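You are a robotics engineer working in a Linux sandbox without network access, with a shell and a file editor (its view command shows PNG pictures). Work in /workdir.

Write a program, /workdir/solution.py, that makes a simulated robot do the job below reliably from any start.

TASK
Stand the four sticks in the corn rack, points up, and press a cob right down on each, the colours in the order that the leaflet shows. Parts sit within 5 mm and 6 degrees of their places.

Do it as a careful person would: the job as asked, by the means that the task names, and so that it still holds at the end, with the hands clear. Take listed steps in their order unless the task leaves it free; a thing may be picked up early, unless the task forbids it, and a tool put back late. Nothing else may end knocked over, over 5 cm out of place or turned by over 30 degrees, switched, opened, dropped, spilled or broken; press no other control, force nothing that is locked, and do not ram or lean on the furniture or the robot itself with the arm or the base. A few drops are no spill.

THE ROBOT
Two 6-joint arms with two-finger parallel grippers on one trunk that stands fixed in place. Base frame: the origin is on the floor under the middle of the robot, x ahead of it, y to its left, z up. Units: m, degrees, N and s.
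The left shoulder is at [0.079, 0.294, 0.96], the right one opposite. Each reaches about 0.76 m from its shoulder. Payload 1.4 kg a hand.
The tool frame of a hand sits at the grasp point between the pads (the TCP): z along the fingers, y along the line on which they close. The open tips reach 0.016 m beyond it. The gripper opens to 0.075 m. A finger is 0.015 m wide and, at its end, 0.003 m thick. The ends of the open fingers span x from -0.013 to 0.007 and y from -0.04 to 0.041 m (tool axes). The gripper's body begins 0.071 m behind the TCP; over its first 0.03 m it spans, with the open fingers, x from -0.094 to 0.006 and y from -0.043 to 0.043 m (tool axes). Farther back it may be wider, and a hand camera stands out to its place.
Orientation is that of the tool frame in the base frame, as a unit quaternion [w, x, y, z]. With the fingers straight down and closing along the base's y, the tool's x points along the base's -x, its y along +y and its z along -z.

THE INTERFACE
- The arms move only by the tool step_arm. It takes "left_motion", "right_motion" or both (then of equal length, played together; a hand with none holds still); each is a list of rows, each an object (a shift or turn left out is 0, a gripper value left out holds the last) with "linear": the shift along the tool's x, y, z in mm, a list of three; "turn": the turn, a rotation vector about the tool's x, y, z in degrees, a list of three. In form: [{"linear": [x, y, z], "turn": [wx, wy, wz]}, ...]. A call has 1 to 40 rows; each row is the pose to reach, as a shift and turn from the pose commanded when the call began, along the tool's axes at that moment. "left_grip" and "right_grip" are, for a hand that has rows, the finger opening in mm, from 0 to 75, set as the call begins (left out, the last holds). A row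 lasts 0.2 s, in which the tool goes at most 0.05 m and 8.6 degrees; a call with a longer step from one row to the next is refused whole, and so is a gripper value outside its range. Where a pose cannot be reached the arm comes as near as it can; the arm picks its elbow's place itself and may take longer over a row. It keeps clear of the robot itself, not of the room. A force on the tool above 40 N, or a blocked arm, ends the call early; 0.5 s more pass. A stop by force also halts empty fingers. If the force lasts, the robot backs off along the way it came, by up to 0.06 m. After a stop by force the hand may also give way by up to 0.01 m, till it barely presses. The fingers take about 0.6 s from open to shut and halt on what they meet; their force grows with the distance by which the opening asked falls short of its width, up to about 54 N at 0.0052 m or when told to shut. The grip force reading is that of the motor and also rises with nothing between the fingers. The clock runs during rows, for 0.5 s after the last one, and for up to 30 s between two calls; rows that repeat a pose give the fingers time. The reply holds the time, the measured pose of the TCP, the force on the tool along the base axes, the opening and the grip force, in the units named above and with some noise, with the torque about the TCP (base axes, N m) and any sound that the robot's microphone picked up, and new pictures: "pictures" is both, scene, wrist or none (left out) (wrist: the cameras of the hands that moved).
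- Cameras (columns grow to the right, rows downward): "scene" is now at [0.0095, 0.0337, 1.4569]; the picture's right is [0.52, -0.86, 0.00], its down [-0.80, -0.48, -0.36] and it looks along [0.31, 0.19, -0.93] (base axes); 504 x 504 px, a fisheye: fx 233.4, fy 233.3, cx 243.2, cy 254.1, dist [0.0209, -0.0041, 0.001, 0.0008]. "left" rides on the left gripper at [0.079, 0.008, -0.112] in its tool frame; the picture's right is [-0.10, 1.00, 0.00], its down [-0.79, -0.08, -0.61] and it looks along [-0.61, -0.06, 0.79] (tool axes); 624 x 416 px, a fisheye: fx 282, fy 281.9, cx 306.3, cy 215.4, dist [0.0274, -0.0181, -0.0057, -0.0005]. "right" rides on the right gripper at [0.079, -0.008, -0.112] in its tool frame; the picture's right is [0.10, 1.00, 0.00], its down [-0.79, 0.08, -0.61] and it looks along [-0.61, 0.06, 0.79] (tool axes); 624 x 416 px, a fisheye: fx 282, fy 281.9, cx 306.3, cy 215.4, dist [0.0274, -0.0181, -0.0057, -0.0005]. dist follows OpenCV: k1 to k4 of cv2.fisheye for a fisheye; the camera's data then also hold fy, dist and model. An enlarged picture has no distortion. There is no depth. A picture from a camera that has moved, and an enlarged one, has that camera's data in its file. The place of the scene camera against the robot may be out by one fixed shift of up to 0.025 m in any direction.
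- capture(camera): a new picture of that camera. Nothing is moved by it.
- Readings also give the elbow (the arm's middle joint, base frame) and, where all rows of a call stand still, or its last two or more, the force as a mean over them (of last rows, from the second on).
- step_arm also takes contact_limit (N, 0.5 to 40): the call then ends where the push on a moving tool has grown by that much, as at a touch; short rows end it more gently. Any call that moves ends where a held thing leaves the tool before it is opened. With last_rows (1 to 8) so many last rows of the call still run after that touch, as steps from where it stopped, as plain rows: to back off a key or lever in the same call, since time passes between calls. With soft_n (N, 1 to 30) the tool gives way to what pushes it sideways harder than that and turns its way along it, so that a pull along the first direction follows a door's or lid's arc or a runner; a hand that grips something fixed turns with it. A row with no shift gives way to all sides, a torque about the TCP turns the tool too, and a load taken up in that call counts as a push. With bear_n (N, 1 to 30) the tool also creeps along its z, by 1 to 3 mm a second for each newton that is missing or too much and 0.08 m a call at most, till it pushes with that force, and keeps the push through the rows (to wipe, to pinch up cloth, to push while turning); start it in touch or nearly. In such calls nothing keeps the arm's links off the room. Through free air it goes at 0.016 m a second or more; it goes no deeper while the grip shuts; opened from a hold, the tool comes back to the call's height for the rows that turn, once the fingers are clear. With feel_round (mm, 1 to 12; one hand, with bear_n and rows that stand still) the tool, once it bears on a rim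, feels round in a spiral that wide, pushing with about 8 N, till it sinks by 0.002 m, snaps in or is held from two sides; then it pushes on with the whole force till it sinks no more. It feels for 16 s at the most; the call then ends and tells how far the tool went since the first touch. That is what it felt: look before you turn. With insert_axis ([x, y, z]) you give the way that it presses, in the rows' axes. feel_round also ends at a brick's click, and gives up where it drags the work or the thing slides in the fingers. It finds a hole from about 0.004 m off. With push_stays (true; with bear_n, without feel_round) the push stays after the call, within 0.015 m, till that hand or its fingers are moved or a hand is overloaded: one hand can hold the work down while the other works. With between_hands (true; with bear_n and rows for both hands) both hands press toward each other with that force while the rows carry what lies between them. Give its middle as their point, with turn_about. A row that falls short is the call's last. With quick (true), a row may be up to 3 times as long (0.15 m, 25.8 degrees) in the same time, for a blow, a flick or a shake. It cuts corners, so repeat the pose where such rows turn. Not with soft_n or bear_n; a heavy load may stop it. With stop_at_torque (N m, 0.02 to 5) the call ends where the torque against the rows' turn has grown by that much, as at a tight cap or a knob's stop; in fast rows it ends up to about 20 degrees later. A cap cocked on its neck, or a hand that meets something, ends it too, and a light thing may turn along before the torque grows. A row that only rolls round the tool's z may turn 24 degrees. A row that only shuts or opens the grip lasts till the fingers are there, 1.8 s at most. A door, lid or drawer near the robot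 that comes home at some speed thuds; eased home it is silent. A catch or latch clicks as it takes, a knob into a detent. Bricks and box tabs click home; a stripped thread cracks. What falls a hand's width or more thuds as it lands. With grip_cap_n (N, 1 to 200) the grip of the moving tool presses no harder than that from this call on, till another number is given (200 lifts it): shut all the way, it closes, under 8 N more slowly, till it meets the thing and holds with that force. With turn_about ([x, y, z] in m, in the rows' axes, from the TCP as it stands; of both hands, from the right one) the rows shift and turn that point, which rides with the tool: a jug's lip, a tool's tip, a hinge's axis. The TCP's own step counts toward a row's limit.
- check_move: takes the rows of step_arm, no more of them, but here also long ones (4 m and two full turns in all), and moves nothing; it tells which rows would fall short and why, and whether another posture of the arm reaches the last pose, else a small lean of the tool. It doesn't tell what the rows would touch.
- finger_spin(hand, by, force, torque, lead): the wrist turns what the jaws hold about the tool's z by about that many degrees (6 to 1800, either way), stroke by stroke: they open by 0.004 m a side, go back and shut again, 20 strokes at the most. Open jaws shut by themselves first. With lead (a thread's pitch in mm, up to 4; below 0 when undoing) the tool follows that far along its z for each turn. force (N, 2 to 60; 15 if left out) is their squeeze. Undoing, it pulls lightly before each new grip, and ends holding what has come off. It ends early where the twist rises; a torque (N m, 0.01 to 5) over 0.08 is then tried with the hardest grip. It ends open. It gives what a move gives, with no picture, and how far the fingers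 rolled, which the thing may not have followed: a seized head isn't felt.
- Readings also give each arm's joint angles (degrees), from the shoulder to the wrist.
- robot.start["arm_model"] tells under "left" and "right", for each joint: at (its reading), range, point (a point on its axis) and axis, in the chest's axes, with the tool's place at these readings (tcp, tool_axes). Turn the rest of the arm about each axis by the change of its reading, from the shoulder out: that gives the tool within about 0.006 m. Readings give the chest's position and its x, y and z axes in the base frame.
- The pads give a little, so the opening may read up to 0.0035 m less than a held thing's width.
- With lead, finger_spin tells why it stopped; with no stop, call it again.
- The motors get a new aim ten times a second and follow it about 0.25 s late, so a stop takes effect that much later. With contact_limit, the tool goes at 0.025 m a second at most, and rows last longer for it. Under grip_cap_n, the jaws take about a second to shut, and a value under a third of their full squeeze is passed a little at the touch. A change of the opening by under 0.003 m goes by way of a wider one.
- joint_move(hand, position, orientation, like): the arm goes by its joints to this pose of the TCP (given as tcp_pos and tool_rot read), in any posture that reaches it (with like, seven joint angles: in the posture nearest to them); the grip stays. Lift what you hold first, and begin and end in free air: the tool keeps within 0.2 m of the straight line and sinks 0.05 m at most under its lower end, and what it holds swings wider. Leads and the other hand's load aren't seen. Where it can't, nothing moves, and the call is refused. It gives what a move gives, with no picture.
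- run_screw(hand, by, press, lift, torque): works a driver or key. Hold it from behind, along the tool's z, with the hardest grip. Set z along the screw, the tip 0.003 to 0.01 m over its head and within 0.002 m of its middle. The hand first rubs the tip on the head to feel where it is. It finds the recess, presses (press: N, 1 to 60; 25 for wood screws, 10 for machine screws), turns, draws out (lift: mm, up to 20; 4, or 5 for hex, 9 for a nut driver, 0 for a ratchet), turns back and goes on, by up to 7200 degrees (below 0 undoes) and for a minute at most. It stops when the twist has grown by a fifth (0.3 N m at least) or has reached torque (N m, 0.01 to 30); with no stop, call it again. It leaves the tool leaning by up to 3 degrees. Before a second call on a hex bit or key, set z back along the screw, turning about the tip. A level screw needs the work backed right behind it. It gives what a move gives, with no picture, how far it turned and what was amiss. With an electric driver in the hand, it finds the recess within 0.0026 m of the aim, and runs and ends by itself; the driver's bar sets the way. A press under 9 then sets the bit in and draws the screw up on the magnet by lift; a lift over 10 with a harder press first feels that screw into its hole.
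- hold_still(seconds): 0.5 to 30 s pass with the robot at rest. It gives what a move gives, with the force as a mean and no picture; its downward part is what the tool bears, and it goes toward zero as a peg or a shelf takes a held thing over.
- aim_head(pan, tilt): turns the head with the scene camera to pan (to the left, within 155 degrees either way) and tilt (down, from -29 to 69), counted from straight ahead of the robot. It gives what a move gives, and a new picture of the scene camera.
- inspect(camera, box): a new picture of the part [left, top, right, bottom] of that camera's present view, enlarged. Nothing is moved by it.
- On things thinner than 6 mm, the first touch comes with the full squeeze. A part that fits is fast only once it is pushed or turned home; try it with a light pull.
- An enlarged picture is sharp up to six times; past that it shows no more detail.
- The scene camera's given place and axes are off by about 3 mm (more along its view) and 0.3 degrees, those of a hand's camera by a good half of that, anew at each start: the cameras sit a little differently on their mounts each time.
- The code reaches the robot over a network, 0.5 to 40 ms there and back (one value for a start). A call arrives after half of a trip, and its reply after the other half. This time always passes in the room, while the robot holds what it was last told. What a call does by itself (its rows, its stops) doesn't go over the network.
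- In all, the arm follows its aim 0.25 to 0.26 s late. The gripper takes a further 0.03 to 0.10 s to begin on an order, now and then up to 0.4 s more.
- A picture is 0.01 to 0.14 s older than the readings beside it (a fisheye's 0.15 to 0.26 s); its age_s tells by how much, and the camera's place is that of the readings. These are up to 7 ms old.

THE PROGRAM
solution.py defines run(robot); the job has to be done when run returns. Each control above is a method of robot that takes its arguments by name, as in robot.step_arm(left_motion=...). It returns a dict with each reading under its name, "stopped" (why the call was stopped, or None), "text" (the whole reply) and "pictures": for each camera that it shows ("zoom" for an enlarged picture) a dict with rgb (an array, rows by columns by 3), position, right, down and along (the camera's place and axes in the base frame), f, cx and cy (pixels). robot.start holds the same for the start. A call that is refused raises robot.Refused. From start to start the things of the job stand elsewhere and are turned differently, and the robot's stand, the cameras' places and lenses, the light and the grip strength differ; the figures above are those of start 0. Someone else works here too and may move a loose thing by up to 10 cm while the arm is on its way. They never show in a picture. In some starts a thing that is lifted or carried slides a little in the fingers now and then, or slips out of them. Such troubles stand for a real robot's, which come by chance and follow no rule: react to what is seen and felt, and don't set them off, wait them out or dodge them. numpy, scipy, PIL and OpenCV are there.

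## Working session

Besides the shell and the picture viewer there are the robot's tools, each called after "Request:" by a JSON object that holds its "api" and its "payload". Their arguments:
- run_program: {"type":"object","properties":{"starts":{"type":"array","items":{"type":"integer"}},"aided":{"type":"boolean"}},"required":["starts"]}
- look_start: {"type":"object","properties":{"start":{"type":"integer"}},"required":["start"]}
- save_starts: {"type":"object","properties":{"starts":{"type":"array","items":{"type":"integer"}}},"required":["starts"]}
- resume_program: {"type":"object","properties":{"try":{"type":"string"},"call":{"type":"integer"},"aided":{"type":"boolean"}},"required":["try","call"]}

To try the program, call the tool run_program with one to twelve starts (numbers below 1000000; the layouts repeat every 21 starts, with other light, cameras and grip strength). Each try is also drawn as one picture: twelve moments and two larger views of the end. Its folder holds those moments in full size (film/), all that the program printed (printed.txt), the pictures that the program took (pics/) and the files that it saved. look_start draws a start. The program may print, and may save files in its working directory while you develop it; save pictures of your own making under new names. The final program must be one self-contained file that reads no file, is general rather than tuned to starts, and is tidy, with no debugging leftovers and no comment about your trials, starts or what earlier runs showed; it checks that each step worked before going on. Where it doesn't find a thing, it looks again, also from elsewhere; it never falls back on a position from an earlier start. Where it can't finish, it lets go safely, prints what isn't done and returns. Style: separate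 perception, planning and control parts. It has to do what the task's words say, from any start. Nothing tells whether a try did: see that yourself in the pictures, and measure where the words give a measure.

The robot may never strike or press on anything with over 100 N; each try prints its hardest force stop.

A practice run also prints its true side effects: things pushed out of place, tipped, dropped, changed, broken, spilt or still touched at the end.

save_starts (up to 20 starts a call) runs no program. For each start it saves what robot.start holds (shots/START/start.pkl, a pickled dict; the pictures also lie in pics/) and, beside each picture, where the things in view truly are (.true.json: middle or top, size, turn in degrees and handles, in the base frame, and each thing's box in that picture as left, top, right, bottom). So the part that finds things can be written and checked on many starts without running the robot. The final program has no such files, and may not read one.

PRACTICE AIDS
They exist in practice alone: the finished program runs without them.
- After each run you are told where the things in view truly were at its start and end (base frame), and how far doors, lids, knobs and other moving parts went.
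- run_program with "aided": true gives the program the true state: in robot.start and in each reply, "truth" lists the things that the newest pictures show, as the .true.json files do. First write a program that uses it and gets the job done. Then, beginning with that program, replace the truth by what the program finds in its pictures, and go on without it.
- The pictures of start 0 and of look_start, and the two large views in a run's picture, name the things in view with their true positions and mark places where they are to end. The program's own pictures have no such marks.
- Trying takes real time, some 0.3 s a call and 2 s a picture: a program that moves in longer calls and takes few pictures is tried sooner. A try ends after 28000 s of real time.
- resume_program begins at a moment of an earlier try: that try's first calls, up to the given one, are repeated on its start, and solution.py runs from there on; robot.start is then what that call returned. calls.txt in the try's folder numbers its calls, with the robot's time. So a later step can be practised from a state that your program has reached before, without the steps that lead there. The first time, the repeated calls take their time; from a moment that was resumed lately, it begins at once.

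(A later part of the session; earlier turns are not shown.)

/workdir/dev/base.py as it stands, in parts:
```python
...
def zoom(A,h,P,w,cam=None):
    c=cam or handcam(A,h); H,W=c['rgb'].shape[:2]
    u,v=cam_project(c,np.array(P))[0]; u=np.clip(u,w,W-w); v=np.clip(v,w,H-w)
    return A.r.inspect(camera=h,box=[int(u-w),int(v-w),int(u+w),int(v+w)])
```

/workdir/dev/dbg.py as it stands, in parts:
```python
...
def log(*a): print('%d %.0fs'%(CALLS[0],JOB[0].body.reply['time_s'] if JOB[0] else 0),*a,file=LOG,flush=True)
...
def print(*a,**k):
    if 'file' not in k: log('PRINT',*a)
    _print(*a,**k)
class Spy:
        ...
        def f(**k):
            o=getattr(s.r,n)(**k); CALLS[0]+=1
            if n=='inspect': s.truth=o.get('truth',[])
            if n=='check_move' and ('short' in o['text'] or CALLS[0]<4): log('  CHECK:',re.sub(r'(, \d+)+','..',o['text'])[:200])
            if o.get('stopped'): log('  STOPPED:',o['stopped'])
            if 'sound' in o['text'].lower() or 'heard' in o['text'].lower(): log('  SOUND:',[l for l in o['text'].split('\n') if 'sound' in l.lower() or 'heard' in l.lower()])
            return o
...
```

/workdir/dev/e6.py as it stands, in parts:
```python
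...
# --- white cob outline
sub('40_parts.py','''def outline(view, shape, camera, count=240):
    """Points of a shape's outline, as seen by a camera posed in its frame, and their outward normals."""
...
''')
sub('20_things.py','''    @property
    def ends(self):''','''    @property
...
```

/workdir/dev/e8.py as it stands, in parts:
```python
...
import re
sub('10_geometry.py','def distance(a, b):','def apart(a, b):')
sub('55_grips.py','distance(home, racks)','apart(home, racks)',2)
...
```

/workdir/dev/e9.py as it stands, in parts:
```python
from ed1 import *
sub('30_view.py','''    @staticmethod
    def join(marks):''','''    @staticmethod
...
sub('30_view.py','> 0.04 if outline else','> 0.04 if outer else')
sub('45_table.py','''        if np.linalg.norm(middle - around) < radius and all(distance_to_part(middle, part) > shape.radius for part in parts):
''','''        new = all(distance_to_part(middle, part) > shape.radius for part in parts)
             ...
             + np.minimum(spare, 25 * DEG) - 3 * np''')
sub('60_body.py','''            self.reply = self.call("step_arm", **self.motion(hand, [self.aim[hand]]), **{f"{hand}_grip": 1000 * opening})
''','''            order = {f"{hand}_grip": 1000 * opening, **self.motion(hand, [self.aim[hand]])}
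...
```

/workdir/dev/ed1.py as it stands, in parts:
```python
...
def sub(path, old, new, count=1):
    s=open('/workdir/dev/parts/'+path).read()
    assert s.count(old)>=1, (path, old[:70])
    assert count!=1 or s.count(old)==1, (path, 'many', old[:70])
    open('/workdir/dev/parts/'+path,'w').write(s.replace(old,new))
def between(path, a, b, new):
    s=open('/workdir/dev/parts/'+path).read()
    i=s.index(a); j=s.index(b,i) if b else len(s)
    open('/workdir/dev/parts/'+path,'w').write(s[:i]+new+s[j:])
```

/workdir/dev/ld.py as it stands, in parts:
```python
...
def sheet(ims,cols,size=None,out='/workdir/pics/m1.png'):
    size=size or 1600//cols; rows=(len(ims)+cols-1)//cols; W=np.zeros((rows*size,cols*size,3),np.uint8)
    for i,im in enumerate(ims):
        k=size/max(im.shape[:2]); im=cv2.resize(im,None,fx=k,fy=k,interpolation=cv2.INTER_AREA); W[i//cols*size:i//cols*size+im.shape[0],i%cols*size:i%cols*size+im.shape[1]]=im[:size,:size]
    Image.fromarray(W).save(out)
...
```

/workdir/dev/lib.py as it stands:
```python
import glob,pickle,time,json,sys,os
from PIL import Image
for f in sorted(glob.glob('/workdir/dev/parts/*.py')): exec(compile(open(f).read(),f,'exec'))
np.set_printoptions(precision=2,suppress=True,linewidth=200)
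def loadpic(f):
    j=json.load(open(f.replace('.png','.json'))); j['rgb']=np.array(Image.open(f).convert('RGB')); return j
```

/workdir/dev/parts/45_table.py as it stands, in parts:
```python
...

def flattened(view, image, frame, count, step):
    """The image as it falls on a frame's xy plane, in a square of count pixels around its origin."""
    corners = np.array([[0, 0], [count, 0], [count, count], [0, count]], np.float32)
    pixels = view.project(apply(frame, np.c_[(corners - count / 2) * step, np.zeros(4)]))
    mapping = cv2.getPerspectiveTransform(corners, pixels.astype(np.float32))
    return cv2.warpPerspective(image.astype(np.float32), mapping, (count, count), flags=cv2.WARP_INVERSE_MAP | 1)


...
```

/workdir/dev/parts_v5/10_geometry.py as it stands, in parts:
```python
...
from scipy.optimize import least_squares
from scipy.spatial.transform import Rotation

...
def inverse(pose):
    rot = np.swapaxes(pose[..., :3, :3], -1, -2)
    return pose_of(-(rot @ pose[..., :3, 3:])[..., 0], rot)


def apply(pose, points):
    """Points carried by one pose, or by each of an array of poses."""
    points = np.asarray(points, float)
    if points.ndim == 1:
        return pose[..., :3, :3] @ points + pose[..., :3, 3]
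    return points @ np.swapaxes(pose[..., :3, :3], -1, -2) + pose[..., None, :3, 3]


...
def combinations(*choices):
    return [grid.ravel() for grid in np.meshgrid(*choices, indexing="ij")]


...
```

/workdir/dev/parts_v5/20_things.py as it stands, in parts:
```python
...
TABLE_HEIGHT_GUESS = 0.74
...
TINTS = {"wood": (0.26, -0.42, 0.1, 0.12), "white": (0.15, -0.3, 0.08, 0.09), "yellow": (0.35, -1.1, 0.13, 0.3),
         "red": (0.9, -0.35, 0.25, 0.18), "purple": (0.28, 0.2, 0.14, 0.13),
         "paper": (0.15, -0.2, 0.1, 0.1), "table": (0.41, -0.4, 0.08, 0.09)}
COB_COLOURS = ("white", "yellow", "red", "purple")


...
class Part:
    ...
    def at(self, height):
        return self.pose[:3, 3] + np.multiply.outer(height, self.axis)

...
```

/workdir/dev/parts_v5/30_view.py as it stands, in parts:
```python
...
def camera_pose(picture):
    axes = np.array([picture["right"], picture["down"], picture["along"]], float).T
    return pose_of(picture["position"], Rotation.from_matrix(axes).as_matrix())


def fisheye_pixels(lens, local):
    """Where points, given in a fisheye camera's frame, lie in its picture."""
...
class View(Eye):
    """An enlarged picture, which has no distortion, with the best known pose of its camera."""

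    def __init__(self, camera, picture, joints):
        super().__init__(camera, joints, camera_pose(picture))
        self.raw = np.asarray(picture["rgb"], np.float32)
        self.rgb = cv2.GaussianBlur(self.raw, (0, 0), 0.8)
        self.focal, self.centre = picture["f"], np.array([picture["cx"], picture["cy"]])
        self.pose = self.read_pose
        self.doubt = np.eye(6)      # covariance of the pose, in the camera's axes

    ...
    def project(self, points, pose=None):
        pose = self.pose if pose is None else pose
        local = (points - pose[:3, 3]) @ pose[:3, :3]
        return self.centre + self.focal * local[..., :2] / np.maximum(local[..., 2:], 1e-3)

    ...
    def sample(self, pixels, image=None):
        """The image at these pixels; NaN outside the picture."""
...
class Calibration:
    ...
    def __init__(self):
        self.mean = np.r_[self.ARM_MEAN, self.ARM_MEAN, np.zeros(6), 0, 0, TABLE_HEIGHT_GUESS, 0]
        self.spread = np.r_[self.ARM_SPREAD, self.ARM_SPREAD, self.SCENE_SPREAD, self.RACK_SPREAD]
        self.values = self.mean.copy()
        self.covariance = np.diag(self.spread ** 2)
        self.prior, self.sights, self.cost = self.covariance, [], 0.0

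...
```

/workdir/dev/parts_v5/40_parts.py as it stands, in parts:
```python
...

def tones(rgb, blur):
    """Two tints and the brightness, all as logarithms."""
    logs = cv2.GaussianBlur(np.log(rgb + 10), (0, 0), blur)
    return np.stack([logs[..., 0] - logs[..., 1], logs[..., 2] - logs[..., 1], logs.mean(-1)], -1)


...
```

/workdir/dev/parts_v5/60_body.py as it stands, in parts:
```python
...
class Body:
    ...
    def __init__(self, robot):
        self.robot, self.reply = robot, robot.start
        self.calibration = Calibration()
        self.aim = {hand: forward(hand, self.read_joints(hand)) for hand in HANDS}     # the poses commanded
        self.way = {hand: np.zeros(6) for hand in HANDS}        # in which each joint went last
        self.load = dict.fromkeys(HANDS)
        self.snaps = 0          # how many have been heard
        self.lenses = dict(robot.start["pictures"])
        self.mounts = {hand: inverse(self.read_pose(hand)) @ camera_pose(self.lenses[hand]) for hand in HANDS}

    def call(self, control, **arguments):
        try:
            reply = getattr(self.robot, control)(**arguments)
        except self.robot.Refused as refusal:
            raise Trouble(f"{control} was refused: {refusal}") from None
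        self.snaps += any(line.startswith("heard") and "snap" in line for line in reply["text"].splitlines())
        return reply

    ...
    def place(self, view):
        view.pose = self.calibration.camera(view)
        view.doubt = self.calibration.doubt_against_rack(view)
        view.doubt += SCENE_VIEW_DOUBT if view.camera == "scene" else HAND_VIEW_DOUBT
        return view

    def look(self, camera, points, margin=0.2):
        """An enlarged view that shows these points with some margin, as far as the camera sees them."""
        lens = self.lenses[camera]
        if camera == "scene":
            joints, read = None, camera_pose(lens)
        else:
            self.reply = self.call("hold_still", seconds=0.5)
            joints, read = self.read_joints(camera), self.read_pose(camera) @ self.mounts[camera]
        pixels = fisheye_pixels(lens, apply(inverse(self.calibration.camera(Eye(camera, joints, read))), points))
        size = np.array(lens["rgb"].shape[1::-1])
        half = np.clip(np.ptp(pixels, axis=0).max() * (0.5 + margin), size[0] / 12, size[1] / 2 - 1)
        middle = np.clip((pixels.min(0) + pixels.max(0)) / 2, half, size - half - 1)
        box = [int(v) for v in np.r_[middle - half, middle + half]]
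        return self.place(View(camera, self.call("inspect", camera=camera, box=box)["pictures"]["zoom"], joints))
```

Request:
{"api": "save_starts", "payload": {"starts": [200,201,202,203,204,205,206,207,208,209,210,211,212,213,214,215,216,217,218,219]}}

```text
shots/200: start.pkl, pics/000_scene.true.json, pics/000_right.true.json, pics/000_left.true.json
shots/201: start.pkl, pics/000_scene.true.json, pics/000_right.true.json, pics/000_left.true.json
shots/202: start.pkl, pics/000_scene.true.json, pics/000_right.true.json, pics/000_left.true.json
shots/203: start.pkl, pics/000_scene.true.json, pics/000_right.true.json, pics/000_left.true.json
shots/204: start.pkl, pics/000_scene.true.json, pics/000_right.true.json, pics/000_left.true.json
shots/205: start.pkl, pics/000_scene.true.json, pics/000_right.true.json, pics/000_left.true.json
shots/206: start.pkl, pics/000_scene.true.json, pics/000_right.true.json, pics/000_left.true.json
shots/207: start.pkl, pics/000_scene.true.json, pics/000_right.true.json, pics/000_left.true.json
shots/208: start.pkl, pics/000_scene.true.json, pics/000_right.true.json, pics/000_left.true.json
shots/209: start.pkl, pics/000_scene.true.json, pics/000_right.true.json, pics/000_left.true.json
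shots/210: start.pkl, pics/000_scene.true.json, pics/000_right.true.json, pics/000_left.true.json
shots/211: start.pkl, pics/000_scene.true.json, pics/000_right.true.json, pics/000_left.true.json
shots/212: start.pkl, pics/000_scene.true.json, pics/000_right.true.json, pics/000_left.true.json
shots/213: start.pkl, pics/000_scene.true.json, pics/000_right.true.json, pics/000_left.true.json
shots/214: start.pkl, pics/000_scene.true.json, pics/000_right.true.json, pics/000_left.true.json
shots/215: start.pkl, pics/000_scene.true.json, pics/000_right.true.json, pics/000_left.true.json
shots/216: start.pkl, pics/000_scene.true.json, pics/000_right.true.json, pics/000_left.true.json
shots/217: start.pkl, pics/000_scene.true.json, pics/000_right.true.json, pics/000_left.true.json
shots/218: start.pkl, pics/000_scene.true.json, pics/000_right.true.json, pics/000_left.true.json
shots/219: start.pkl, pics/000_scene.true.json, pics/000_right.true.json, pics/000_left.true.json
```

Request:
{"api": "save_starts", "payload": {"starts": [220,221,222,223,224,225,226,227,228,229,230,231,232,233,234,235,236,237,238,239]}}

```text
shots/220: start.pkl, pics/000_scene.true.json, pics/000_right.true.json, pics/000_left.true.json
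shots/221: start.pkl, pics/000_scene.true.json, pics/000_right.true.json, pics/000_left.true.json
shots/222: start.pkl, pics/000_scene.true.json, pics/000_right.true.json, pics/000_left.true.json
shots/223: start.pkl, pics/000_scene.true.json, pics/000_right.true.json, pics/000_left.true.json
shots/224: start.pkl, pics/000_scene.true.json, pics/000_right.true.json, pics/000_left.true.json
shots/225: start.pkl, pics/000_scene.true.json, pics/000_right.true.json, pics/000_left.true.json
shots/226: start.pkl, pics/000_scene.true.json, pics/000_right.true.json, pics/000_left.true.json
shots/227: start.pkl, pics/000_scene.true.json, pics/000_right.true.json, pics/000_left.true.json
shots/228: start.pkl, pics/000_scene.true.json, pics/000_right.true.json, pics/000_left.true.json
shots/229: start.pkl, pics/000_scene.true.json, pics/000_right.true.json, pics/000_left.true.json
shots/230: start.pkl, pics/000_scene.true.json, pics/000_right.true.json, pics/000_left.true.json
shots/231: start.pkl, pics/000_scene.true.json, pics/000_right.true.json, pics/000_left.true.json
shots/232: start.pkl, pics/000_scene.true.json, pics/000_right.true.json, pics/000_left.true.json
shots/233: start.pkl, pics/000_scene.true.json, pics/000_right.true.json, pics/000_left.true.json
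shots/234: start.pkl, pics/000_scene.true.json, pics/000_right.true.json, pics/000_left.true.json
shots/235: start.pkl, pics/000_scene.true.json, pics/000_right.true.json, pics/000_left.true.json
shots/236: start.pkl, pics/000_scene.true.json, pics/000_right.true.json, pics/000_left.true.json
shots/237: start.pkl, pics/000_scene.true.json, pics/000_right.true.json, pics/000_left.true.json
shots/238: start.pkl, pics/000_scene.true.json, pics/000_right.true.json, pics/000_left.true.json
shots/239: start.pkl, pics/000_scene.true.json, pics/000_right.true.json, pics/000_left.true.json
```

Request:
{"api": "save_starts", "payload": {"starts": [240,241,242,243,244,245,246,247,248,249,250,251,252,253,254,255,256,257,258,259]}}

```text
shots/240: start.pkl, pics/000_scene.true.json, pics/000_right.true.json, pics/000_left.true.json
shots/241: start.pkl, pics/000_scene.true.json, pics/000_right.true.json, pics/000_left.true.json
shots/242: start.pkl, pics/000_scene.true.json, pics/000_right.true.json, pics/000_left.true.json
shots/243: start.pkl, pics/000_scene.true.json, pics/000_right.true.json, pics/000_left.true.json
shots/244: start.pkl, pics/000_scene.true.json, pics/000_right.true.json, pics/000_left.true.json
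shots/245: start.pkl, pics/000_scene.true.json, pics/000_right.true.json, pics/000_left.true.json
shots/246: start.pkl, pics/000_scene.true.json, pics/000_right.true.json, pics/000_left.true.json
shots/247: start.pkl, pics/000_scene.true.json, pics/000_right.true.json, pics/000_left.true.json
shots/248: start.pkl, pics/000_scene.true.json, pics/000_right.true.json, pics/000_left.true.json
shots/249: start.pkl, pics/000_scene.true.json, pics/000_right.true.json, pics/000_left.true.json
shots/250: start.pkl, pics/000_scene.true.json, pics/000_right.true.json, pics/000_left.true.json
shots/251: start.pkl, pics/000_scene.true.json, pics/000_right.true.json, pics/000_left.true.json
shots/252: start.pkl, pics/000_scene.true.json, pics/000_right.true.json, pics/000_left.true.json
shots/253: start.pkl, pics/000_scene.true.json, pics/000_right.true.json, pics/000_left.true.json
shots/254: start.pkl, pics/000_scene.true.json, pics/000_right.true.json, pics/000_left.true.json
shots/255: start.pkl, pics/000_scene.true.json, pics/000_right.true.json, pics/000_left.true.json
shots/256: start.pkl, pics/000_scene.true.json, pics/000_right.true.json, pics/000_left.true.json
shots/257: start.pkl, pics/000_scene.true.json, pics/000_right.true.json, pics/000_left.true.json
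shots/258: start.pkl, pics/000_scene.true.json, pics/000_right.true.json, pics/000_left.true.json
shots/259: start.pkl, pics/000_scene.true.json, pics/000_right.true.json, pics/000_left.true.json
```

```bash
cd /workdir/dev; cat > t_s.py <<'EOF'
exec(open('/workdir/dev/ld.py').read())
j=json.load(open('/workdir/shots/200/pics/000_scene.true.json')); print(j.keys() if isinstance(j,dict) else ''); 
T=j['things'] if 'things' in j else list(j.values())[-1]
for t in T: print({k:v for k,v in t.items() if k in('name','centre','top','size','turn')})
ims=[np.array(Image.open('/workdir/shots/%d/pics/000_%s.png'%(s,c)).convert('RGB')) for s in range(200,212) for c in ('scene','left','right')]
sheet(ims,6,260)
EOF
python3 t_s.py
```

```text
dict_keys(['time_s', 'things'])
{'name': 'corn rack', 'centre': [0.6, 0.13, 0.762], 'size': [0.29, 0.11, 0.045]}
{'name': 'corn stick', 'centre': [0.463, -0.049, 0.759], 'size': [0.007, 0.007, 0.13]}
{'name': 'corn stick', 'centre': [0.461, -0.083, 0.759], 'size': [0.007, 0.007, 0.13]}
{'name': 'corn stick', 'centre': [0.459, -0.117, 0.759], 'size': [0.007, 0.007, 0.13]}
{'name': 'corn stick', 'centre': [0.457, -0.151, 0.759], 'size': [0.007, 0.007, 0.13]}
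{'name': 'yellow corn cob', 'centre': [0.412, 0.192, 0.765], 'size': [0.044, 0.043, 0.15]}
{'name': 'purple corn cob', 'centre': [0.427, 0.345, 0.765], 'size': [0.044, 0.043, 0.15]}
{'name': 'white corn cob', 'centre': [0.404, 0.115, 0.765], 'size': [0.044, 0.043, 0.15]}
{'name': 'red corn cob', 'centre': [0.42, 0.269, 0.765], 'size': [0.044, 0.043, 0.15]}
{'name': 'cob tray', 'centre': [0.416, 0.23, 0.747], 'size': [0.33, 0.19, 0.014]}
{'name': 'stick rest', 'centre': [0.457, -0.1, 0.748], 'size': [0.14, 0.1, 0.016]}
```

View /workdir/pics/m1.png

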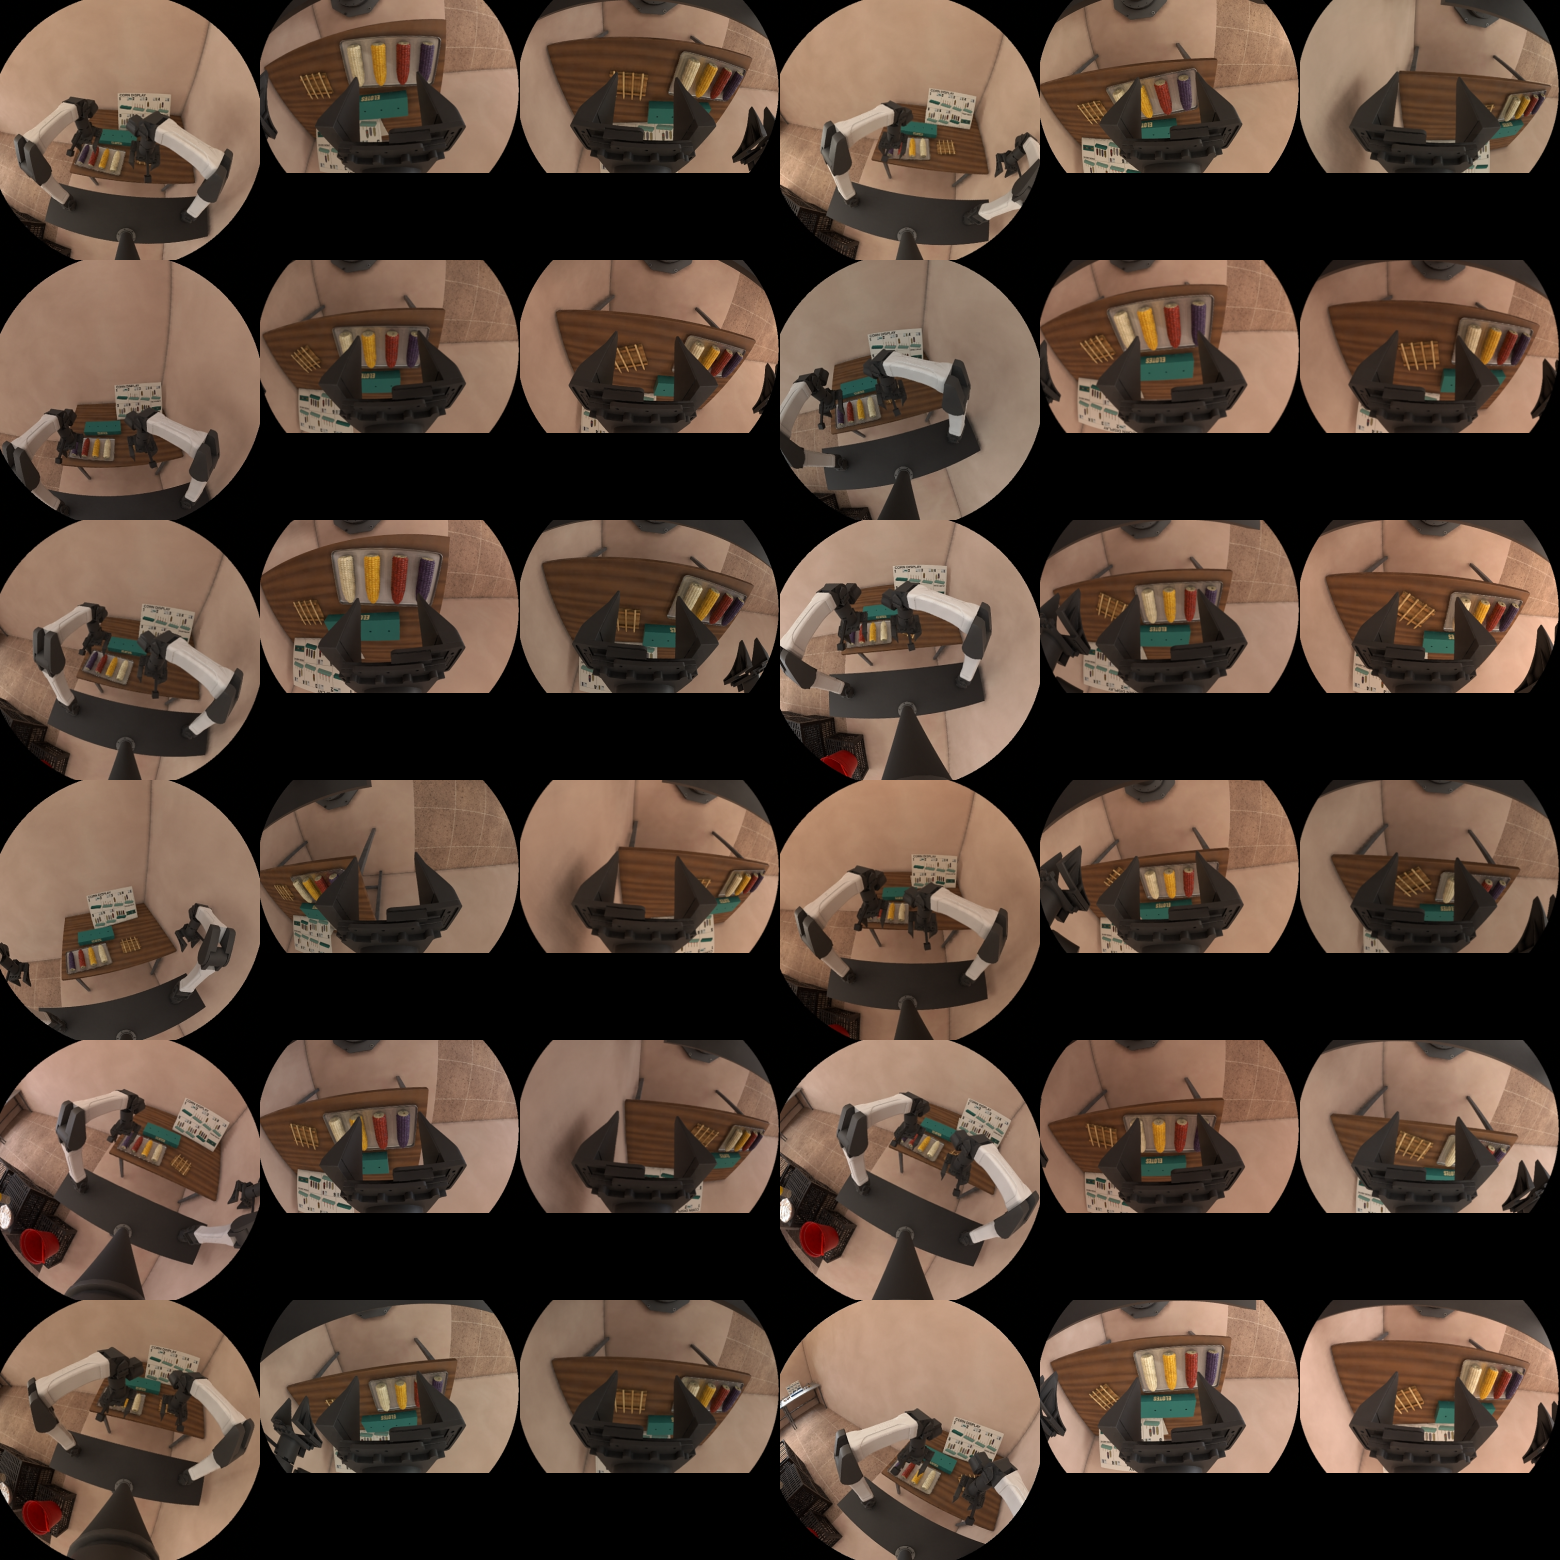

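```bash
cd /workdir/dev; cat > t_cast.py <<'EOF'
exec(open('/workdir/dev/ld.py').read())
x,y=combinations(np.linspace(0.36,0.85,60),np.linspace(-0.38,0.36,80)); P=np.c_[x,y,x*0+0.74]
def mode(t):
    m=np.array([0.41,-0.4])
    for s in (0.1,0.08,0.06,0.05,0.05):
        w=np.exp(-0.5*np.sum(((t[:,:2]-m)/s)**2,1)); m=w@t[:,:2]/w.sum()
    return np.r_[m,w@t[:,2]/w.sum(),w.mean()]
R=[]
dirs=sorted(glob.glob('/workdir/shots/*'))+sorted(glob.glob('/workdir/runs/03[34]*'))
for d in dirs:
    for c in ('scene','left','right'):
        if not os.path.exists(d+'/pics/000_%s.png'%c): continue
        p=loadpic(d+'/pics/000_%s.png'%c); L=apply(inverse(camera_pose(p)),P); px=np.round(fisheye_pixels(p,L)).astype(int)
        h,w=p['rgb'].shape[:2]; ok=(px>=0).all(1)&(px[:,0]<w)&(px[:,1]<h)
        t=tones(p['rgb'].astype(np.float32),0.8)[px[ok,1],px[ok,0]]
        R.append((d.split('/')[-1],c,mode(t)))
A=np.array([r[2] for r in R]); print(len(A),A.mean(0),A.std(0)); print(np.percentile(A,[0,2,10,50,90,98,100],axis=0)); print(np.corrcoef(A[:,:3].T))
o=np.argsort(-np.sum(((A[:,:2]-A[:,:2].mean(0)))**2,1))
for k in o[:25]: print(R[k])
print('dark'); 
for k in np.argsort(A[:,2])[:8]: print(R[k])
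print('bright')
for k in np.argsort(-A[:,2])[:8]: print(R[k])
pickle.dump(R,open('casts.pkl','wb'))
EOF
python3 t_cast.py
```

```text
327 [ 0.39 -0.37  4.17  0.24] [0.03 0.03 0.11 0.07]
[[ 0.25 -0.44  3.9   0.06]
 [ 0.33 -0.42  3.97  0.11]
 [ 0.35 -0.4   4.04  0.16]
 [ 0.39 -0.37  4.16  0.23]
 [ 0.42 -0.34  4.33  0.32]
 [ 0.47 -0.3   4.4   0.39]
 [ 0.5  -0.25  4.48  0.42]]
[[ 1.   -0.62 -0.02]
 [-0.62  1.    0.24]
 [-0.02  0.24  1.  ]]
('21', 'right', array([ 0.25, -0.28,  3.97,  0.22]))
('229', 'scene', array([ 0.49, -0.44,  4.12,  0.41]))
('222', 'scene', array([ 0.29, -0.29,  4.24,  0.2 ]))
('034_start138', 'left', array([ 0.38, -0.25,  4.17,  0.19]))
('034_start133', 'scene', array([ 0.3 , -0.29,  4.33,  0.28]))
('16', 'left', array([ 0.5 , -0.41,  4.37,  0.31]))
('231', 'right', array([ 0.49, -0.42,  3.93,  0.17]))
('259', 'right', array([ 0.3 , -0.31,  4.17,  0.26]))
('033_start124', 'right', array([ 0.48, -0.41,  4.18,  0.19]))
('033_start119', 'left', array([ 0.47, -0.42,  4.29,  0.31]))
('254', 'scene', array([ 0.46, -0.43,  4.22,  0.3 ]))
('22', 'left', array([ 0.47, -0.42,  4.29,  0.35]))
('17', 'left', array([ 0.48, -0.39,  4.23,  0.32]))
('42', 'scene', array([ 0.34, -0.29,  4.22,  0.2 ]))
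('1', 'right', array([ 0.45, -0.43,  3.96,  0.2 ]))
('11', 'left', array([ 0.33, -0.3 ,  4.07,  0.38]))
('253', 'scene', array([ 0.47, -0.38,  4.45,  0.23]))
('034_start128', 'left', array([ 0.31, -0.34,  4.05,  0.41]))
('17', 'right', array([ 0.35, -0.3 ,  4.4 ,  0.2 ]))
('246', 'left', array([ 0.45, -0.42,  4.16,  0.34]))
('209', 'left', array([ 0.46, -0.41,  4.08,  0.26]))
('8', 'left', array([ 0.33, -0.33,  4.16,  0.24]))
('42', 'right', array([ 0.35, -0.31,  4.26,  0.22]))
('034_start127', 'scene', array([ 0.46, -0.4 ,  4.13,  0.2 ]))
('033_start120', 'left', array([ 0.32, -0.35,  4.18,  0.34]))
dark
('252', 'right', array([ 0.4 , -0.39,  3.9 ,  0.21]))
('231', 'right', array([ 0.49, -0.42,  3.93,  0.17]))
('258', 'scene', array([ 0.4 , -0.41,  3.94,  0.2 ]))
('1', 'scene', array([ 0.4 , -0.43,  3.95,  0.16]))
('1', 'right', array([ 0.45, -0.43,  3.96,  0.2 ]))
('21', 'right', array([ 0.25, -0.28,  3.97,  0.22]))
('212', 'scene', array([ 0.36, -0.37,  3.97,  0.15]))
('6', 'scene', array([ 0.4 , -0.41,  3.97,  0.31]))
bright
('033_start129', 'scene', array([ 0.42, -0.36,  4.48,  0.19]))
('033_start125', 'left', array([ 0.39, -0.37,  4.45,  0.22]))
('253', 'scene', array([ 0.47, -0.38,  4.45,  0.23]))
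('215', 'right', array([ 0.4 , -0.37,  4.44,  0.22]))
('253', 'left', array([ 0.43, -0.35,  4.43,  0.35]))
('241', 'right', array([ 0.34, -0.34,  4.41,  0.19]))
('227', 'left', array([ 0.38, -0.37,  4.41,  0.23]))
('17', 'right', array([ 0.35, -0.3 ,  4.4 ,  0.2 ]))
```

```bash
cd /workdir/dev; cat > e10.py <<'EOF'
from ed1 import *
sub('20_things.py','''COB_COLOURS = ("white", "yellow", "red", "purple")
''','''TABLE_RGB = np.array([87.0, 55.0, 34.0])        # as a camera with no colour cast shows it
COB_COLOURS = ("white", "yellow", "red", "purple")
''')
sub('45_table.py','''def flattened(''','''def colour_gains(views):
    """Factors for red, green and blue that give the table its usual colour in these views."""
    rgb = np.concatenate([view.rgb[::4, ::4].reshape(-1, 3) for view in views])
    tone, table = tones(rgb), TABLE_RGB
    for spread in (0.1, 0.08, 0.06, 0.05, 0.05):
        weights = np.exp(-0.5 * np.sum(((tone - tones(table)) / [spread, spread, 0.25]) ** 2, 1)) + 1e-9
        table = weights @ rgb / weights.sum()
    return TABLE_RGB / table


def flattened(''')
sub('40_parts.py','''def tones(rgb, blur):
    """Two tints and the brightness, all as logarithms."""
    logs = cv2.GaussianBlur(np.log(rgb + 10), (0, 0), blur)
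''','''def tones(rgb, blur=None):
    """Two tints and the brightness, all as logarithms."""
    logs = cv2.GaussianBlur(np.log(rgb + 10), (0, 0), blur) if blur else np.log(rgb + 10)
''')
sub('30_view.py','''    def __init__(self, camera, picture, joints):
        super().__init__(camera, joints, camera_pose(picture))
        self.raw = np.asarray(picture["rgb"], np.float32)
''','''    def __init__(self, camera, picture, joints, gains=1.0):
        super().__init__(camera, joints, camera_pose(picture))
        self.raw = np.float32(picture["rgb"] * gains)
''')
EOF
python3 e10.py; cat > t_s.py <<'EOF'
exec(open('/workdir/dev/ld.py').read())
R=[]
for d in sorted(glob.glob('/workdir/runs/03[34]*')):
    fs=sorted(glob.glob(d+'/pics/*zoom.png'))
    V=[View('scene',loadpic(f),None) for f in fs[:18]]
    g=[colour_gains(V[:1]),colour_gains(V[4:11])]+([colour_gains(V[11:18])] if len(V)>17 else [np.ones(3)])
    one=np.array([colour_gains([v]) for v in V[4:11]])
    R.append(g); print(d[-3:],*g,'single-view sd',np.log(one/one[:,1:2]).std(0),np.log(one[:,1]).std())
R=np.log(R); print(TABLE_RGB/np.exp(R.mean(0)))
EOF
python3 t_s.py
```

```text
109 [0.87 0.86 0.83] [0.78 0.74 0.68] [0.94 0.85 0.77] single-view sd [0.   0.   0.01] 0.04249680735949489
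110 [0.9  0.87 0.82] [1.02 1.02 1.02] [1.03 1.02 1.01] single-view sd [0.01 0.   0.01] 0.05401579868608294
113 [1.01 0.97 0.93] [1.01 0.98 0.95] [0.99 1.01 0.96] single-view sd [0.01 0.   0.01] 0.03548950009737602
118 [0.92 0.91 0.87] [0.94 0.93 0.89] [0.95 0.91 0.84] single-view sd [0.01 0.   0.01] 0.02236110502667804
119 [0.74 0.72 0.69] [0.82 0.86 0.87] [0.84 0.82 0.78] single-view sd [0.03 0.   0.02] 0.08921323538316106
120 [1.03 1.03 1.03] [0.96 0.86 0.8 ] [1.01 0.96 0.9 ] single-view sd [0.01 0.   0.01] 0.04563548374373854
121 [0.93 0.86 0.84] [0.82 0.83 0.85] [0.9  0.87 0.85] single-view sd [0.   0.   0.01] 0.054042666372654785
122 [1.09 1.02 0.97] [1.1  1.05 0.98] [1.03 0.97 0.92] single-view sd [0. 0. 0.] 0.02771851878160035
123 [0.93 0.92 0.88] [1.19 1.15 1.08] [1.01 1.02 0.97] single-view sd [0. 0. 0.] 0.03448723266803303
124 [0.95 0.99 0.95] [0.89 0.91 0.9 ] [0.93 1.02 1.08] single-view sd [0.   0.   0.01] 0.043012526310812475
125 [0.82 0.83 0.82] [0.77 0.75 0.71] [0.76 0.75 0.71] single-view sd [0. 0. 0.] 0.026545155442429573
129 [0.7  0.72 0.68] [0.87 0.85 0.8 ] [0.84 0.85 0.81] single-view sd [0.01 0.   0.01] 0.033175085704448035
109 [0.87 0.86 0.83] [0.81 0.76 0.71] [0.96 0.87 0.79] single-view sd [0.   0.   0.01] 0.025609511143165467
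110 [0.9  0.87 0.82] [1.01 1.01 1.01] [1.03 1.02 1.  ] single-view sd [0.01 0.   0.02] 0.05543136884617514
123 [0.93 0.92 0.88] [1.2  1.16 1.09] [1.03 1.04 0.99] single-view sd [0.   0.   0.01] 0.0378782537939735
126 [0.92 0.92 0.91] [1.07 1.04 1.  ] [1.09 1.1  1.06] single-view sd [0.   0.   0.01] 0.0343247242612064
127 [0.94 0.99 0.99] [1.06 1.03 0.98] [1.08 1.08 1.03] single-view sd [0.   0.   0.01] 0.02651633757293686
128 [1.07 1.03 1.  ] [1.13 1.01 0.94] [1.11 1.03 0.97] single-view sd [0.01 0.   0.01] 0.03805878128887786
131 [1.14 1.14 1.15] [1.11 1.09 1.08] [1.16 1.12 1.12] single-view sd [0.01 0.   0.02] 0.06644074161940468
132 [0.95 0.96 0.97] [0.97 0.97 0.96] [0.91 0.89 0.85] single-view sd [0.   0.   0.01] 0.022758816779328804
133 [0.86 0.76 0.65] [0.83 0.81 0.7 ] [1. 1. 1.] single-view sd [0.01 0.   0.01] 0.04490232592654777
135 [1.09 1.1  1.07] [1.02 1.03 1.  ] [1.19 1.2  1.15] single-view sd [0.01 0.   0.01] 0.053569495594092784
136 [0.91 0.95 0.95] [0.97 0.9  0.86] [1.08 1.06 1.08] single-view sd [0.01 0.   0.01] 0.05551636621142597
138 [1.04 1.02 0.94] [0.87 1.07 1.18] [1.1  1.08 1.02] single-view sd [0.09 0.   0.1 ] 0.2912920759216135
[[93.38 59.85 38.34]
 [90.81 58.35 37.48]
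 [87.67 56.4  36.33]]
```

```bash
cd /workdir/dev; cat > t_s.py <<'EOF'
exec(open('/workdir/dev/ld.py').read())
ims=[]
for d in ('034_start138','033_start119'):
    fs=sorted(glob.glob('/workdir/runs/'+d+'/pics/*zoom.png'))
    V=[View('scene',loadpic(f),None) for f in fs[4:11]]
    for v in V: print(tones(TABLE_RGB/colour_gains([v]))); ims.append(v.raw.astype(np.uint8))
sheet(ims,7,225)
EOF
python3 t_s.py
```

```text
[ 0.58 -0.46  4.23]
[ 0.58 -0.45  4.15]
[ 0.58 -0.46  4.19]
[ 0.39 -0.27  4.89]
[ 0.58 -0.46  4.12]
[ 0.58 -0.46  4.11]
[ 0.58 -0.46  4.17]
[ 0.47 -0.43  4.28]
[ 0.45 -0.4   4.39]
[ 0.47 -0.42  4.21]
[ 0.46 -0.41  4.45]
[ 0.47 -0.42  4.37]
[ 0.4  -0.39  4.24]
[ 0.4  -0.38  4.32]
```

View /workdir/pics/m1.png

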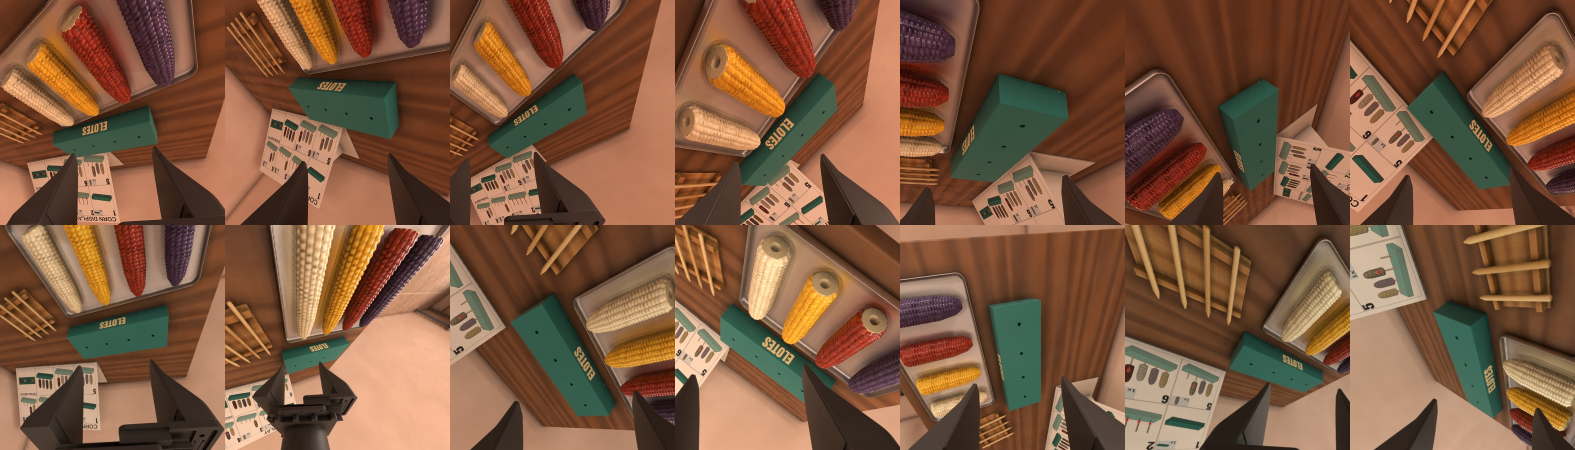

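```bash
cd /workdir/dev; cat > e10.py <<'EOF'
from ed1 import *
sub('20_things.py','[87.0, 55.0, 34.0]','[91.0, 58.0, 37.5]')
sub('20_things.py','"table": (0.41, -0.4, 0.08, 0.09)','"table": (0.39, -0.36, 0.08, 0.09)')
between('45_table.py','def colour_gains(','def flattened(','''def colour_gains(views):
    """Factors for red, green and blue that give the table its usual colour in these views."""
    rgb = np.concatenate([view.rgb[::4, ::4].reshape(-1, 3) for view in views])
    tone, sought = tones(rgb), tones(TABLE_RGB)
    for spread in (0.15, 0.12, 0.1, 0.08, 0.06, 0.05, 0.05):
        weights = np.exp(-0.5 * np.sum(((tone - sought) / [spread, spread, 0.22]) ** 2, 1)) + 1e-9
        sought[:2] = weights @ tone[:, :2] / weights.sum()
    return TABLE_RGB / (weights @ rgb / weights.sum())


''')
EOF
python3 e10.py; cat > t_s.py <<'EOF'
exec(open('/workdir/dev/ld.py').read())
rng=np.random.default_rng(0); E=[]
for d in sorted(glob.glob('/workdir/runs/034*')):
    fs=sorted(glob.glob(d+'/pics/*zoom.png'))
    P=[loadpic(f) for f in fs[:11]]
    for name,ps in (('scene',P[:1]),('left',P[4:11]),('left1',P[4:5])):
        g0=colour_gains([View('scene',p,None) for p in ps]); errs=[]
        for k in range(8):
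            a=k*np.pi/4; c=np.exp(np.array([0.25*np.cos(a),0,0.25*np.sin(a)])+rng.choice([-0.3,0.3]))
            g=colour_gains([View('scene',dict(rgb=np.clip(p['rgb']*g0*c,0,255),**{k:v for k,v in p.items() if k!='rgb'}),None) for p in ps])
            e=np.log(g*c); errs.append([e[0]-e[1],e[2]-e[1],e[1]])
        print(d[-3:],name,g0,np.abs(errs).max(0),end=' | ')
    print()
EOF
python3 t_s.py
```

```text
109 scene [0.92 0.92 0.93] [0.18 0.25 0.59] | 109 left [0.89 0.84 0.81] [0.01 0.01 0.11] | 109 left1 [0.9  0.87 0.85] [0.28 0.33 0.39] | 
110 scene [0.95 0.93 0.92] [0.17 0.24 0.54] | 110 left [1.04 1.04 1.09] [0.   0.01 0.14] | 110 left1 [1.05 1.06 1.11] [0.   0.01 0.11] | 
123 scene [0.97 0.98 0.97] [0.17 0.24 0.61] | 123 left [1.21 1.17 1.16] [0.02 0.02 0.15] | 123 left1 [1.15 1.12 1.09] [0.27 0.31 0.59] | 
126 scene [0.96 0.97 1.01] [0.18 0.25 0.62] | 126 left [1.09 1.07 1.08] [0.   0.   0.15] | 126 left1 [1.06 1.04 1.05] [0.27 0.32 0.64] | 
127 scene [0.98 1.04 1.08] [0.18 0.24 0.61] | 127 left [1.09 1.07 1.06] [0.01 0.01 0.12] | 127 left1 [1.11 1.09 1.09] [0.   0.01 0.11] | 
128 scene [1.1  1.07 1.09] [0.19 0.27 0.64] | 128 left [1.16 1.05 1.02] [0.   0.   0.11] | 128 left1 [1.19 1.09 1.06] [0.   0.   0.09] | 
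131 scene [1.16 1.16 1.22] [0.2  0.29 0.65] | 131 left [1.12 1.11 1.14] [0.16 0.22 0.41] | 131 left1 [1.22 1.21 1.27] [0.26 0.31 0.58] | 
132 scene [0.99 1.01 1.06] [0.16 0.25 0.52] | 132 left [1.01 1.02 1.05] [0.   0.   0.07] | 132 left1 [1.   1.01 1.03] [0.28 0.35 0.39] | 
133 scene [0.93 0.83 0.74] [0.18 0.21 0.64] | 133 left [0.9  0.88 0.81] [0.  0.  0.1] | 133 left1 [0.88 0.86 0.78] [0.28 0.3  0.34] | 
135 scene [1.11 1.13 1.15] [0.18 0.25 0.65] | 135 left [1.04 1.07 1.08] [0.23 0.26 0.54] | 135 left1 [1.13 1.17 1.2 ] [0.24 0.27 0.49] | 
136 scene [0.95 1.   1.05] [0.18 0.25 0.62] | 136 left [1.02 0.95 0.95] [0.   0.   0.11] | 136 left1 [1.   0.93 0.92] [0.26 0.29 0.38] | 
138 scene [1.08 1.06 1.03] [0.18 0.24 0.61] | 138 left [0.89 1.1  1.27] [0.   0.01 0.14] | 138 left1 [0.84 1.03 1.18] [0.23 0.27 0.49] | 
```

```bash
cd /workdir/dev; cat > e10.py <<'EOF'
from ed1 import *
between('45_table.py','def colour_gains(','def flattened(','''def colour_gains(views):
    """Factors for red, green and blue that give the table its usual colour; it is the commonest brown on it."""
    x, y = combinations(np.linspace(0.42, 0.8, 16), np.linspace(-0.38, 0.3, 28))
    points = np.c_[x, y, np.full_like(x, TABLE_HEIGHT_GUESS)]
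    rgb = np.concatenate([view.sample(view.project(points)) for view in views])
    rgb = rgb[rgb[:, 0] > 1.5 * rgb[:, 2]]
    if len(rgb) < 30:
        return np.ones(3)
    tone = tones(rgb) / [0.04, 0.04, 0.2]
    alike = np.exp(-0.5 * cdist(tone, tone, "sqeuclidean"))
    return TABLE_RGB / np.average(rgb, 0, alike[alike.sum(1).argmax()])


''')
sub('10_geometry.py','from scipy.spatial.transform','from scipy.spatial.distance import cdist\nfrom scipy.spatial.transform')
EOF
python3 e10.py; python3 t_s.py
```

```text
109 scene [0.92 0.92 0.94] [0. 0. 0.] | 109 left [0.86 0.82 0.79] [0. 0. 0.] | 109 left1 [0.89 0.85 0.84] [0. 0. 0.] | 
110 scene [0.94 0.92 0.91] [0.   0.   0.01] | 110 left [1.09 1.09 1.13] [0. 0. 0.] | 110 left1 [1.13 1.15 1.21] [0. 0. 0.] | 
123 scene [0.97 0.97 0.97] [0. 0. 0.] | 123 left [1.26 1.22 1.19] [0. 0. 0.] | 123 left1 [1.22 1.19 1.17] [0. 0. 0.] | 
126 scene [0.98 1.   1.04] [0. 0. 0.] | 126 left [1.11 1.09 1.1 ] [0.   0.   0.01] | 126 left1 [1.08 1.06 1.07] [0.   0.   0.01] | 
127 scene [1.   1.08 1.14] [0.   0.   0.01] | 127 left [1.14 1.12 1.11] [0. 0. 0.] | 127 left1 [1.14 1.14 1.15] [0. 0. 0.] | 
128 scene [1.13 1.1  1.15] [0. 0. 0.] | 128 left [1.2  1.09 1.07] [0. 0. 0.] | 128 left1 [1.26 1.15 1.14] [0.   0.   0.01] | 
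131 scene [1.22 1.23 1.31] [0.   0.   0.01] | 131 left [1.21 1.19 1.23] [0.   0.   0.01] | 131 left1 [1.4  1.39 1.5 ] [0.   0.01 0.05] | 
132 scene [0.99 1.01 1.07] [0. 0. 0.] | 132 left [1.   1.01 1.03] [0. 0. 0.] | 132 left1 [0.99 0.99 1.  ] [0. 0. 0.] | 
133 scene [0.9  0.8  0.73] [0. 0. 0.] | 133 left [0.86 0.84 0.77] [0. 0. 0.] | 133 left1 [0.85 0.83 0.77] [0. 0. 0.] | 
135 scene [1.16 1.18 1.21] [0.   0.   0.01] | 135 left [1.1  1.13 1.14] [0. 0. 0.] | 135 left1 [1.22 1.27 1.31] [0.   0.   0.02] | 
136 scene [0.95 1.   1.06] [0. 0. 0.] | 136 left [1.03 0.95 0.96] [0. 0. 0.] | 136 left1 [1.01 0.94 0.93] [0. 0. 0.] | 
138 scene [1.08 1.07 1.04] [0. 0. 0.] | 138 left [0.91 1.12 1.29] [0. 0. 0.] | 138 left1 [0.89 1.09 1.24] [0. 0. 0.] | 
```

```bash
cd /workdir/dev; cat > e10.py <<'EOF'
from ed1 import *
sub('20_things.py','[91.0, 58.0, 37.5]','[88.0, 56.0, 35.5]')
sub('20_things.py','"table": (0.39, -0.36, 0.08, 0.09)','"table": (0.4, -0.37, 0.08, 0.09)')
sub('45_table.py','def colour_gains(views):','def colour_gains(view):')
sub('45_table.py','''    points = np.c_[x, y, np.full_like(x, TABLE_HEIGHT_GUESS)]
    rgb = np.concatenate([view.sample(view.project(points)) for view in views])
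''','''    rgb = view.sample(view.project(np.c_[x, y, np.full_like(x, TABLE_HEIGHT_GUESS)]))
''')
sub('45_table.py','"""Factors for red, green and blue that give the table its usual colour; it is the commonest brown on it."""','"""Factors for red, green and blue that give the table, the commonest brown at its level, its usual colour."""')
sub('60_body.py','''        self.lenses = dict(robot.start["pictures"])
''','''        self.lenses = dict(robot.start["pictures"])
        self.gains = {}         # that undo each camera's colour cast
''')
sub('60_body.py','''        return self.place(View(camera, self.call("inspect", camera=camera, box=box)["pictures"]["zoom"], joints))
''','''        picture = self.call("inspect", camera=camera, box=box)["pictures"]["zoom"]
        if camera not in self.gains:
            self.gains[camera] = colour_gains(View(camera, picture, joints))
        return self.place(View(camera, picture, joints, self.gains[camera]))
''')
EOF
python3 e10.py; cat > t_s.py <<'EOF'
exec(open('/workdir/dev/ld.py').read())
R=defaultdict(list)
for d in sorted(glob.glob('/workdir/runs/03[34]*')):
    if not glob.glob(d+'/state_stick*'): continue
    job=pickle.load(open(sorted(glob.glob(d+'/state_stick*'),key=lambda f:int(f.split('_')[-1][:-4]))[0],'rb'))[0]
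    fs=sorted(glob.glob(d+'/pics/*zoom.png')); p=loadpic(fs[0]); g=colour_gains(View('scene',p,None))
    for gi,gg in enumerate((1.0,g)):
        v=job.body.place(View('scene',p,None,gg)); T=tones(v.raw,0.6)
        for part in job.site.lying:
            if part.merit<0.45: continue
            R[part.colour,gi].append(np.nanmedian(v.sample(v.project(part.at(np.linspace(0.02,0.11,20))),T),0))
        R['paper',gi].append(np.nanmedian(v.sample(v.project(apply(job.site.leaflet,np.c_[np.linspace(0.05,0.19,20),np.full(20,0.285),np.zeros(20)])),T),0))
for k in sorted(R): print(k,len(R[k]),np.nanmean(R[k],0),np.nanstd(R[k],0).round(3)*10,TINTS[k[0]])
EOF
python3 t_s.py
```

```text
('paper', 0) 23 [ 0.12 -0.12  5.18] [0.31 0.19 0.97] (0.15, -0.2, 0.1, 0.1)
('paper', 1) 23 [ 0.12 -0.12  5.14] [0.06 0.13 0.3 ] (0.15, -0.2, 0.1, 0.1)
('purple', 0) 23 [0.3  0.23 4.03] [0.34 0.23 1.05] (0.28, 0.2, 0.14, 0.13)
('purple', 1) 23 [0.3  0.23 4.  ] [0.2  0.16 0.86] (0.28, 0.2, 0.14, 0.13)
('red', 0) 23 [ 0.94 -0.34  4.03] [0.65 0.59 1.71] (0.9, -0.35, 0.25, 0.18)
('red', 1) 23 [ 0.94 -0.33  3.99] [0.65 0.53 1.41] (0.9, -0.35, 0.25, 0.18)
('white', 0) 10 [ 0.15 -0.26  5.14] [0.2  0.21 1.23] (0.15, -0.3, 0.08, 0.09)
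('white', 1) 10 [ 0.14 -0.27  5.08] [0.1  0.16 0.5 ] (0.15, -0.3, 0.08, 0.09)
('wood', 0) 92 [ 0.25 -0.39  4.96] [0.37 0.41 1.31] (0.26, -0.42, 0.1, 0.12)
('wood', 1) 92 [ 0.25 -0.39  4.91] [0.28 0.39 0.87] (0.26, -0.42, 0.1, 0.12)
('yellow', 0) 23 [ 0.35 -1.16  4.66] [0.33 0.97 1.35] (0.35, -1.1, 0.13, 0.3)
('yellow', 1) 23 [ 0.35 -1.16  4.62] [0.2  1.02 0.68] (0.35, -1.1, 0.13, 0.3)
```

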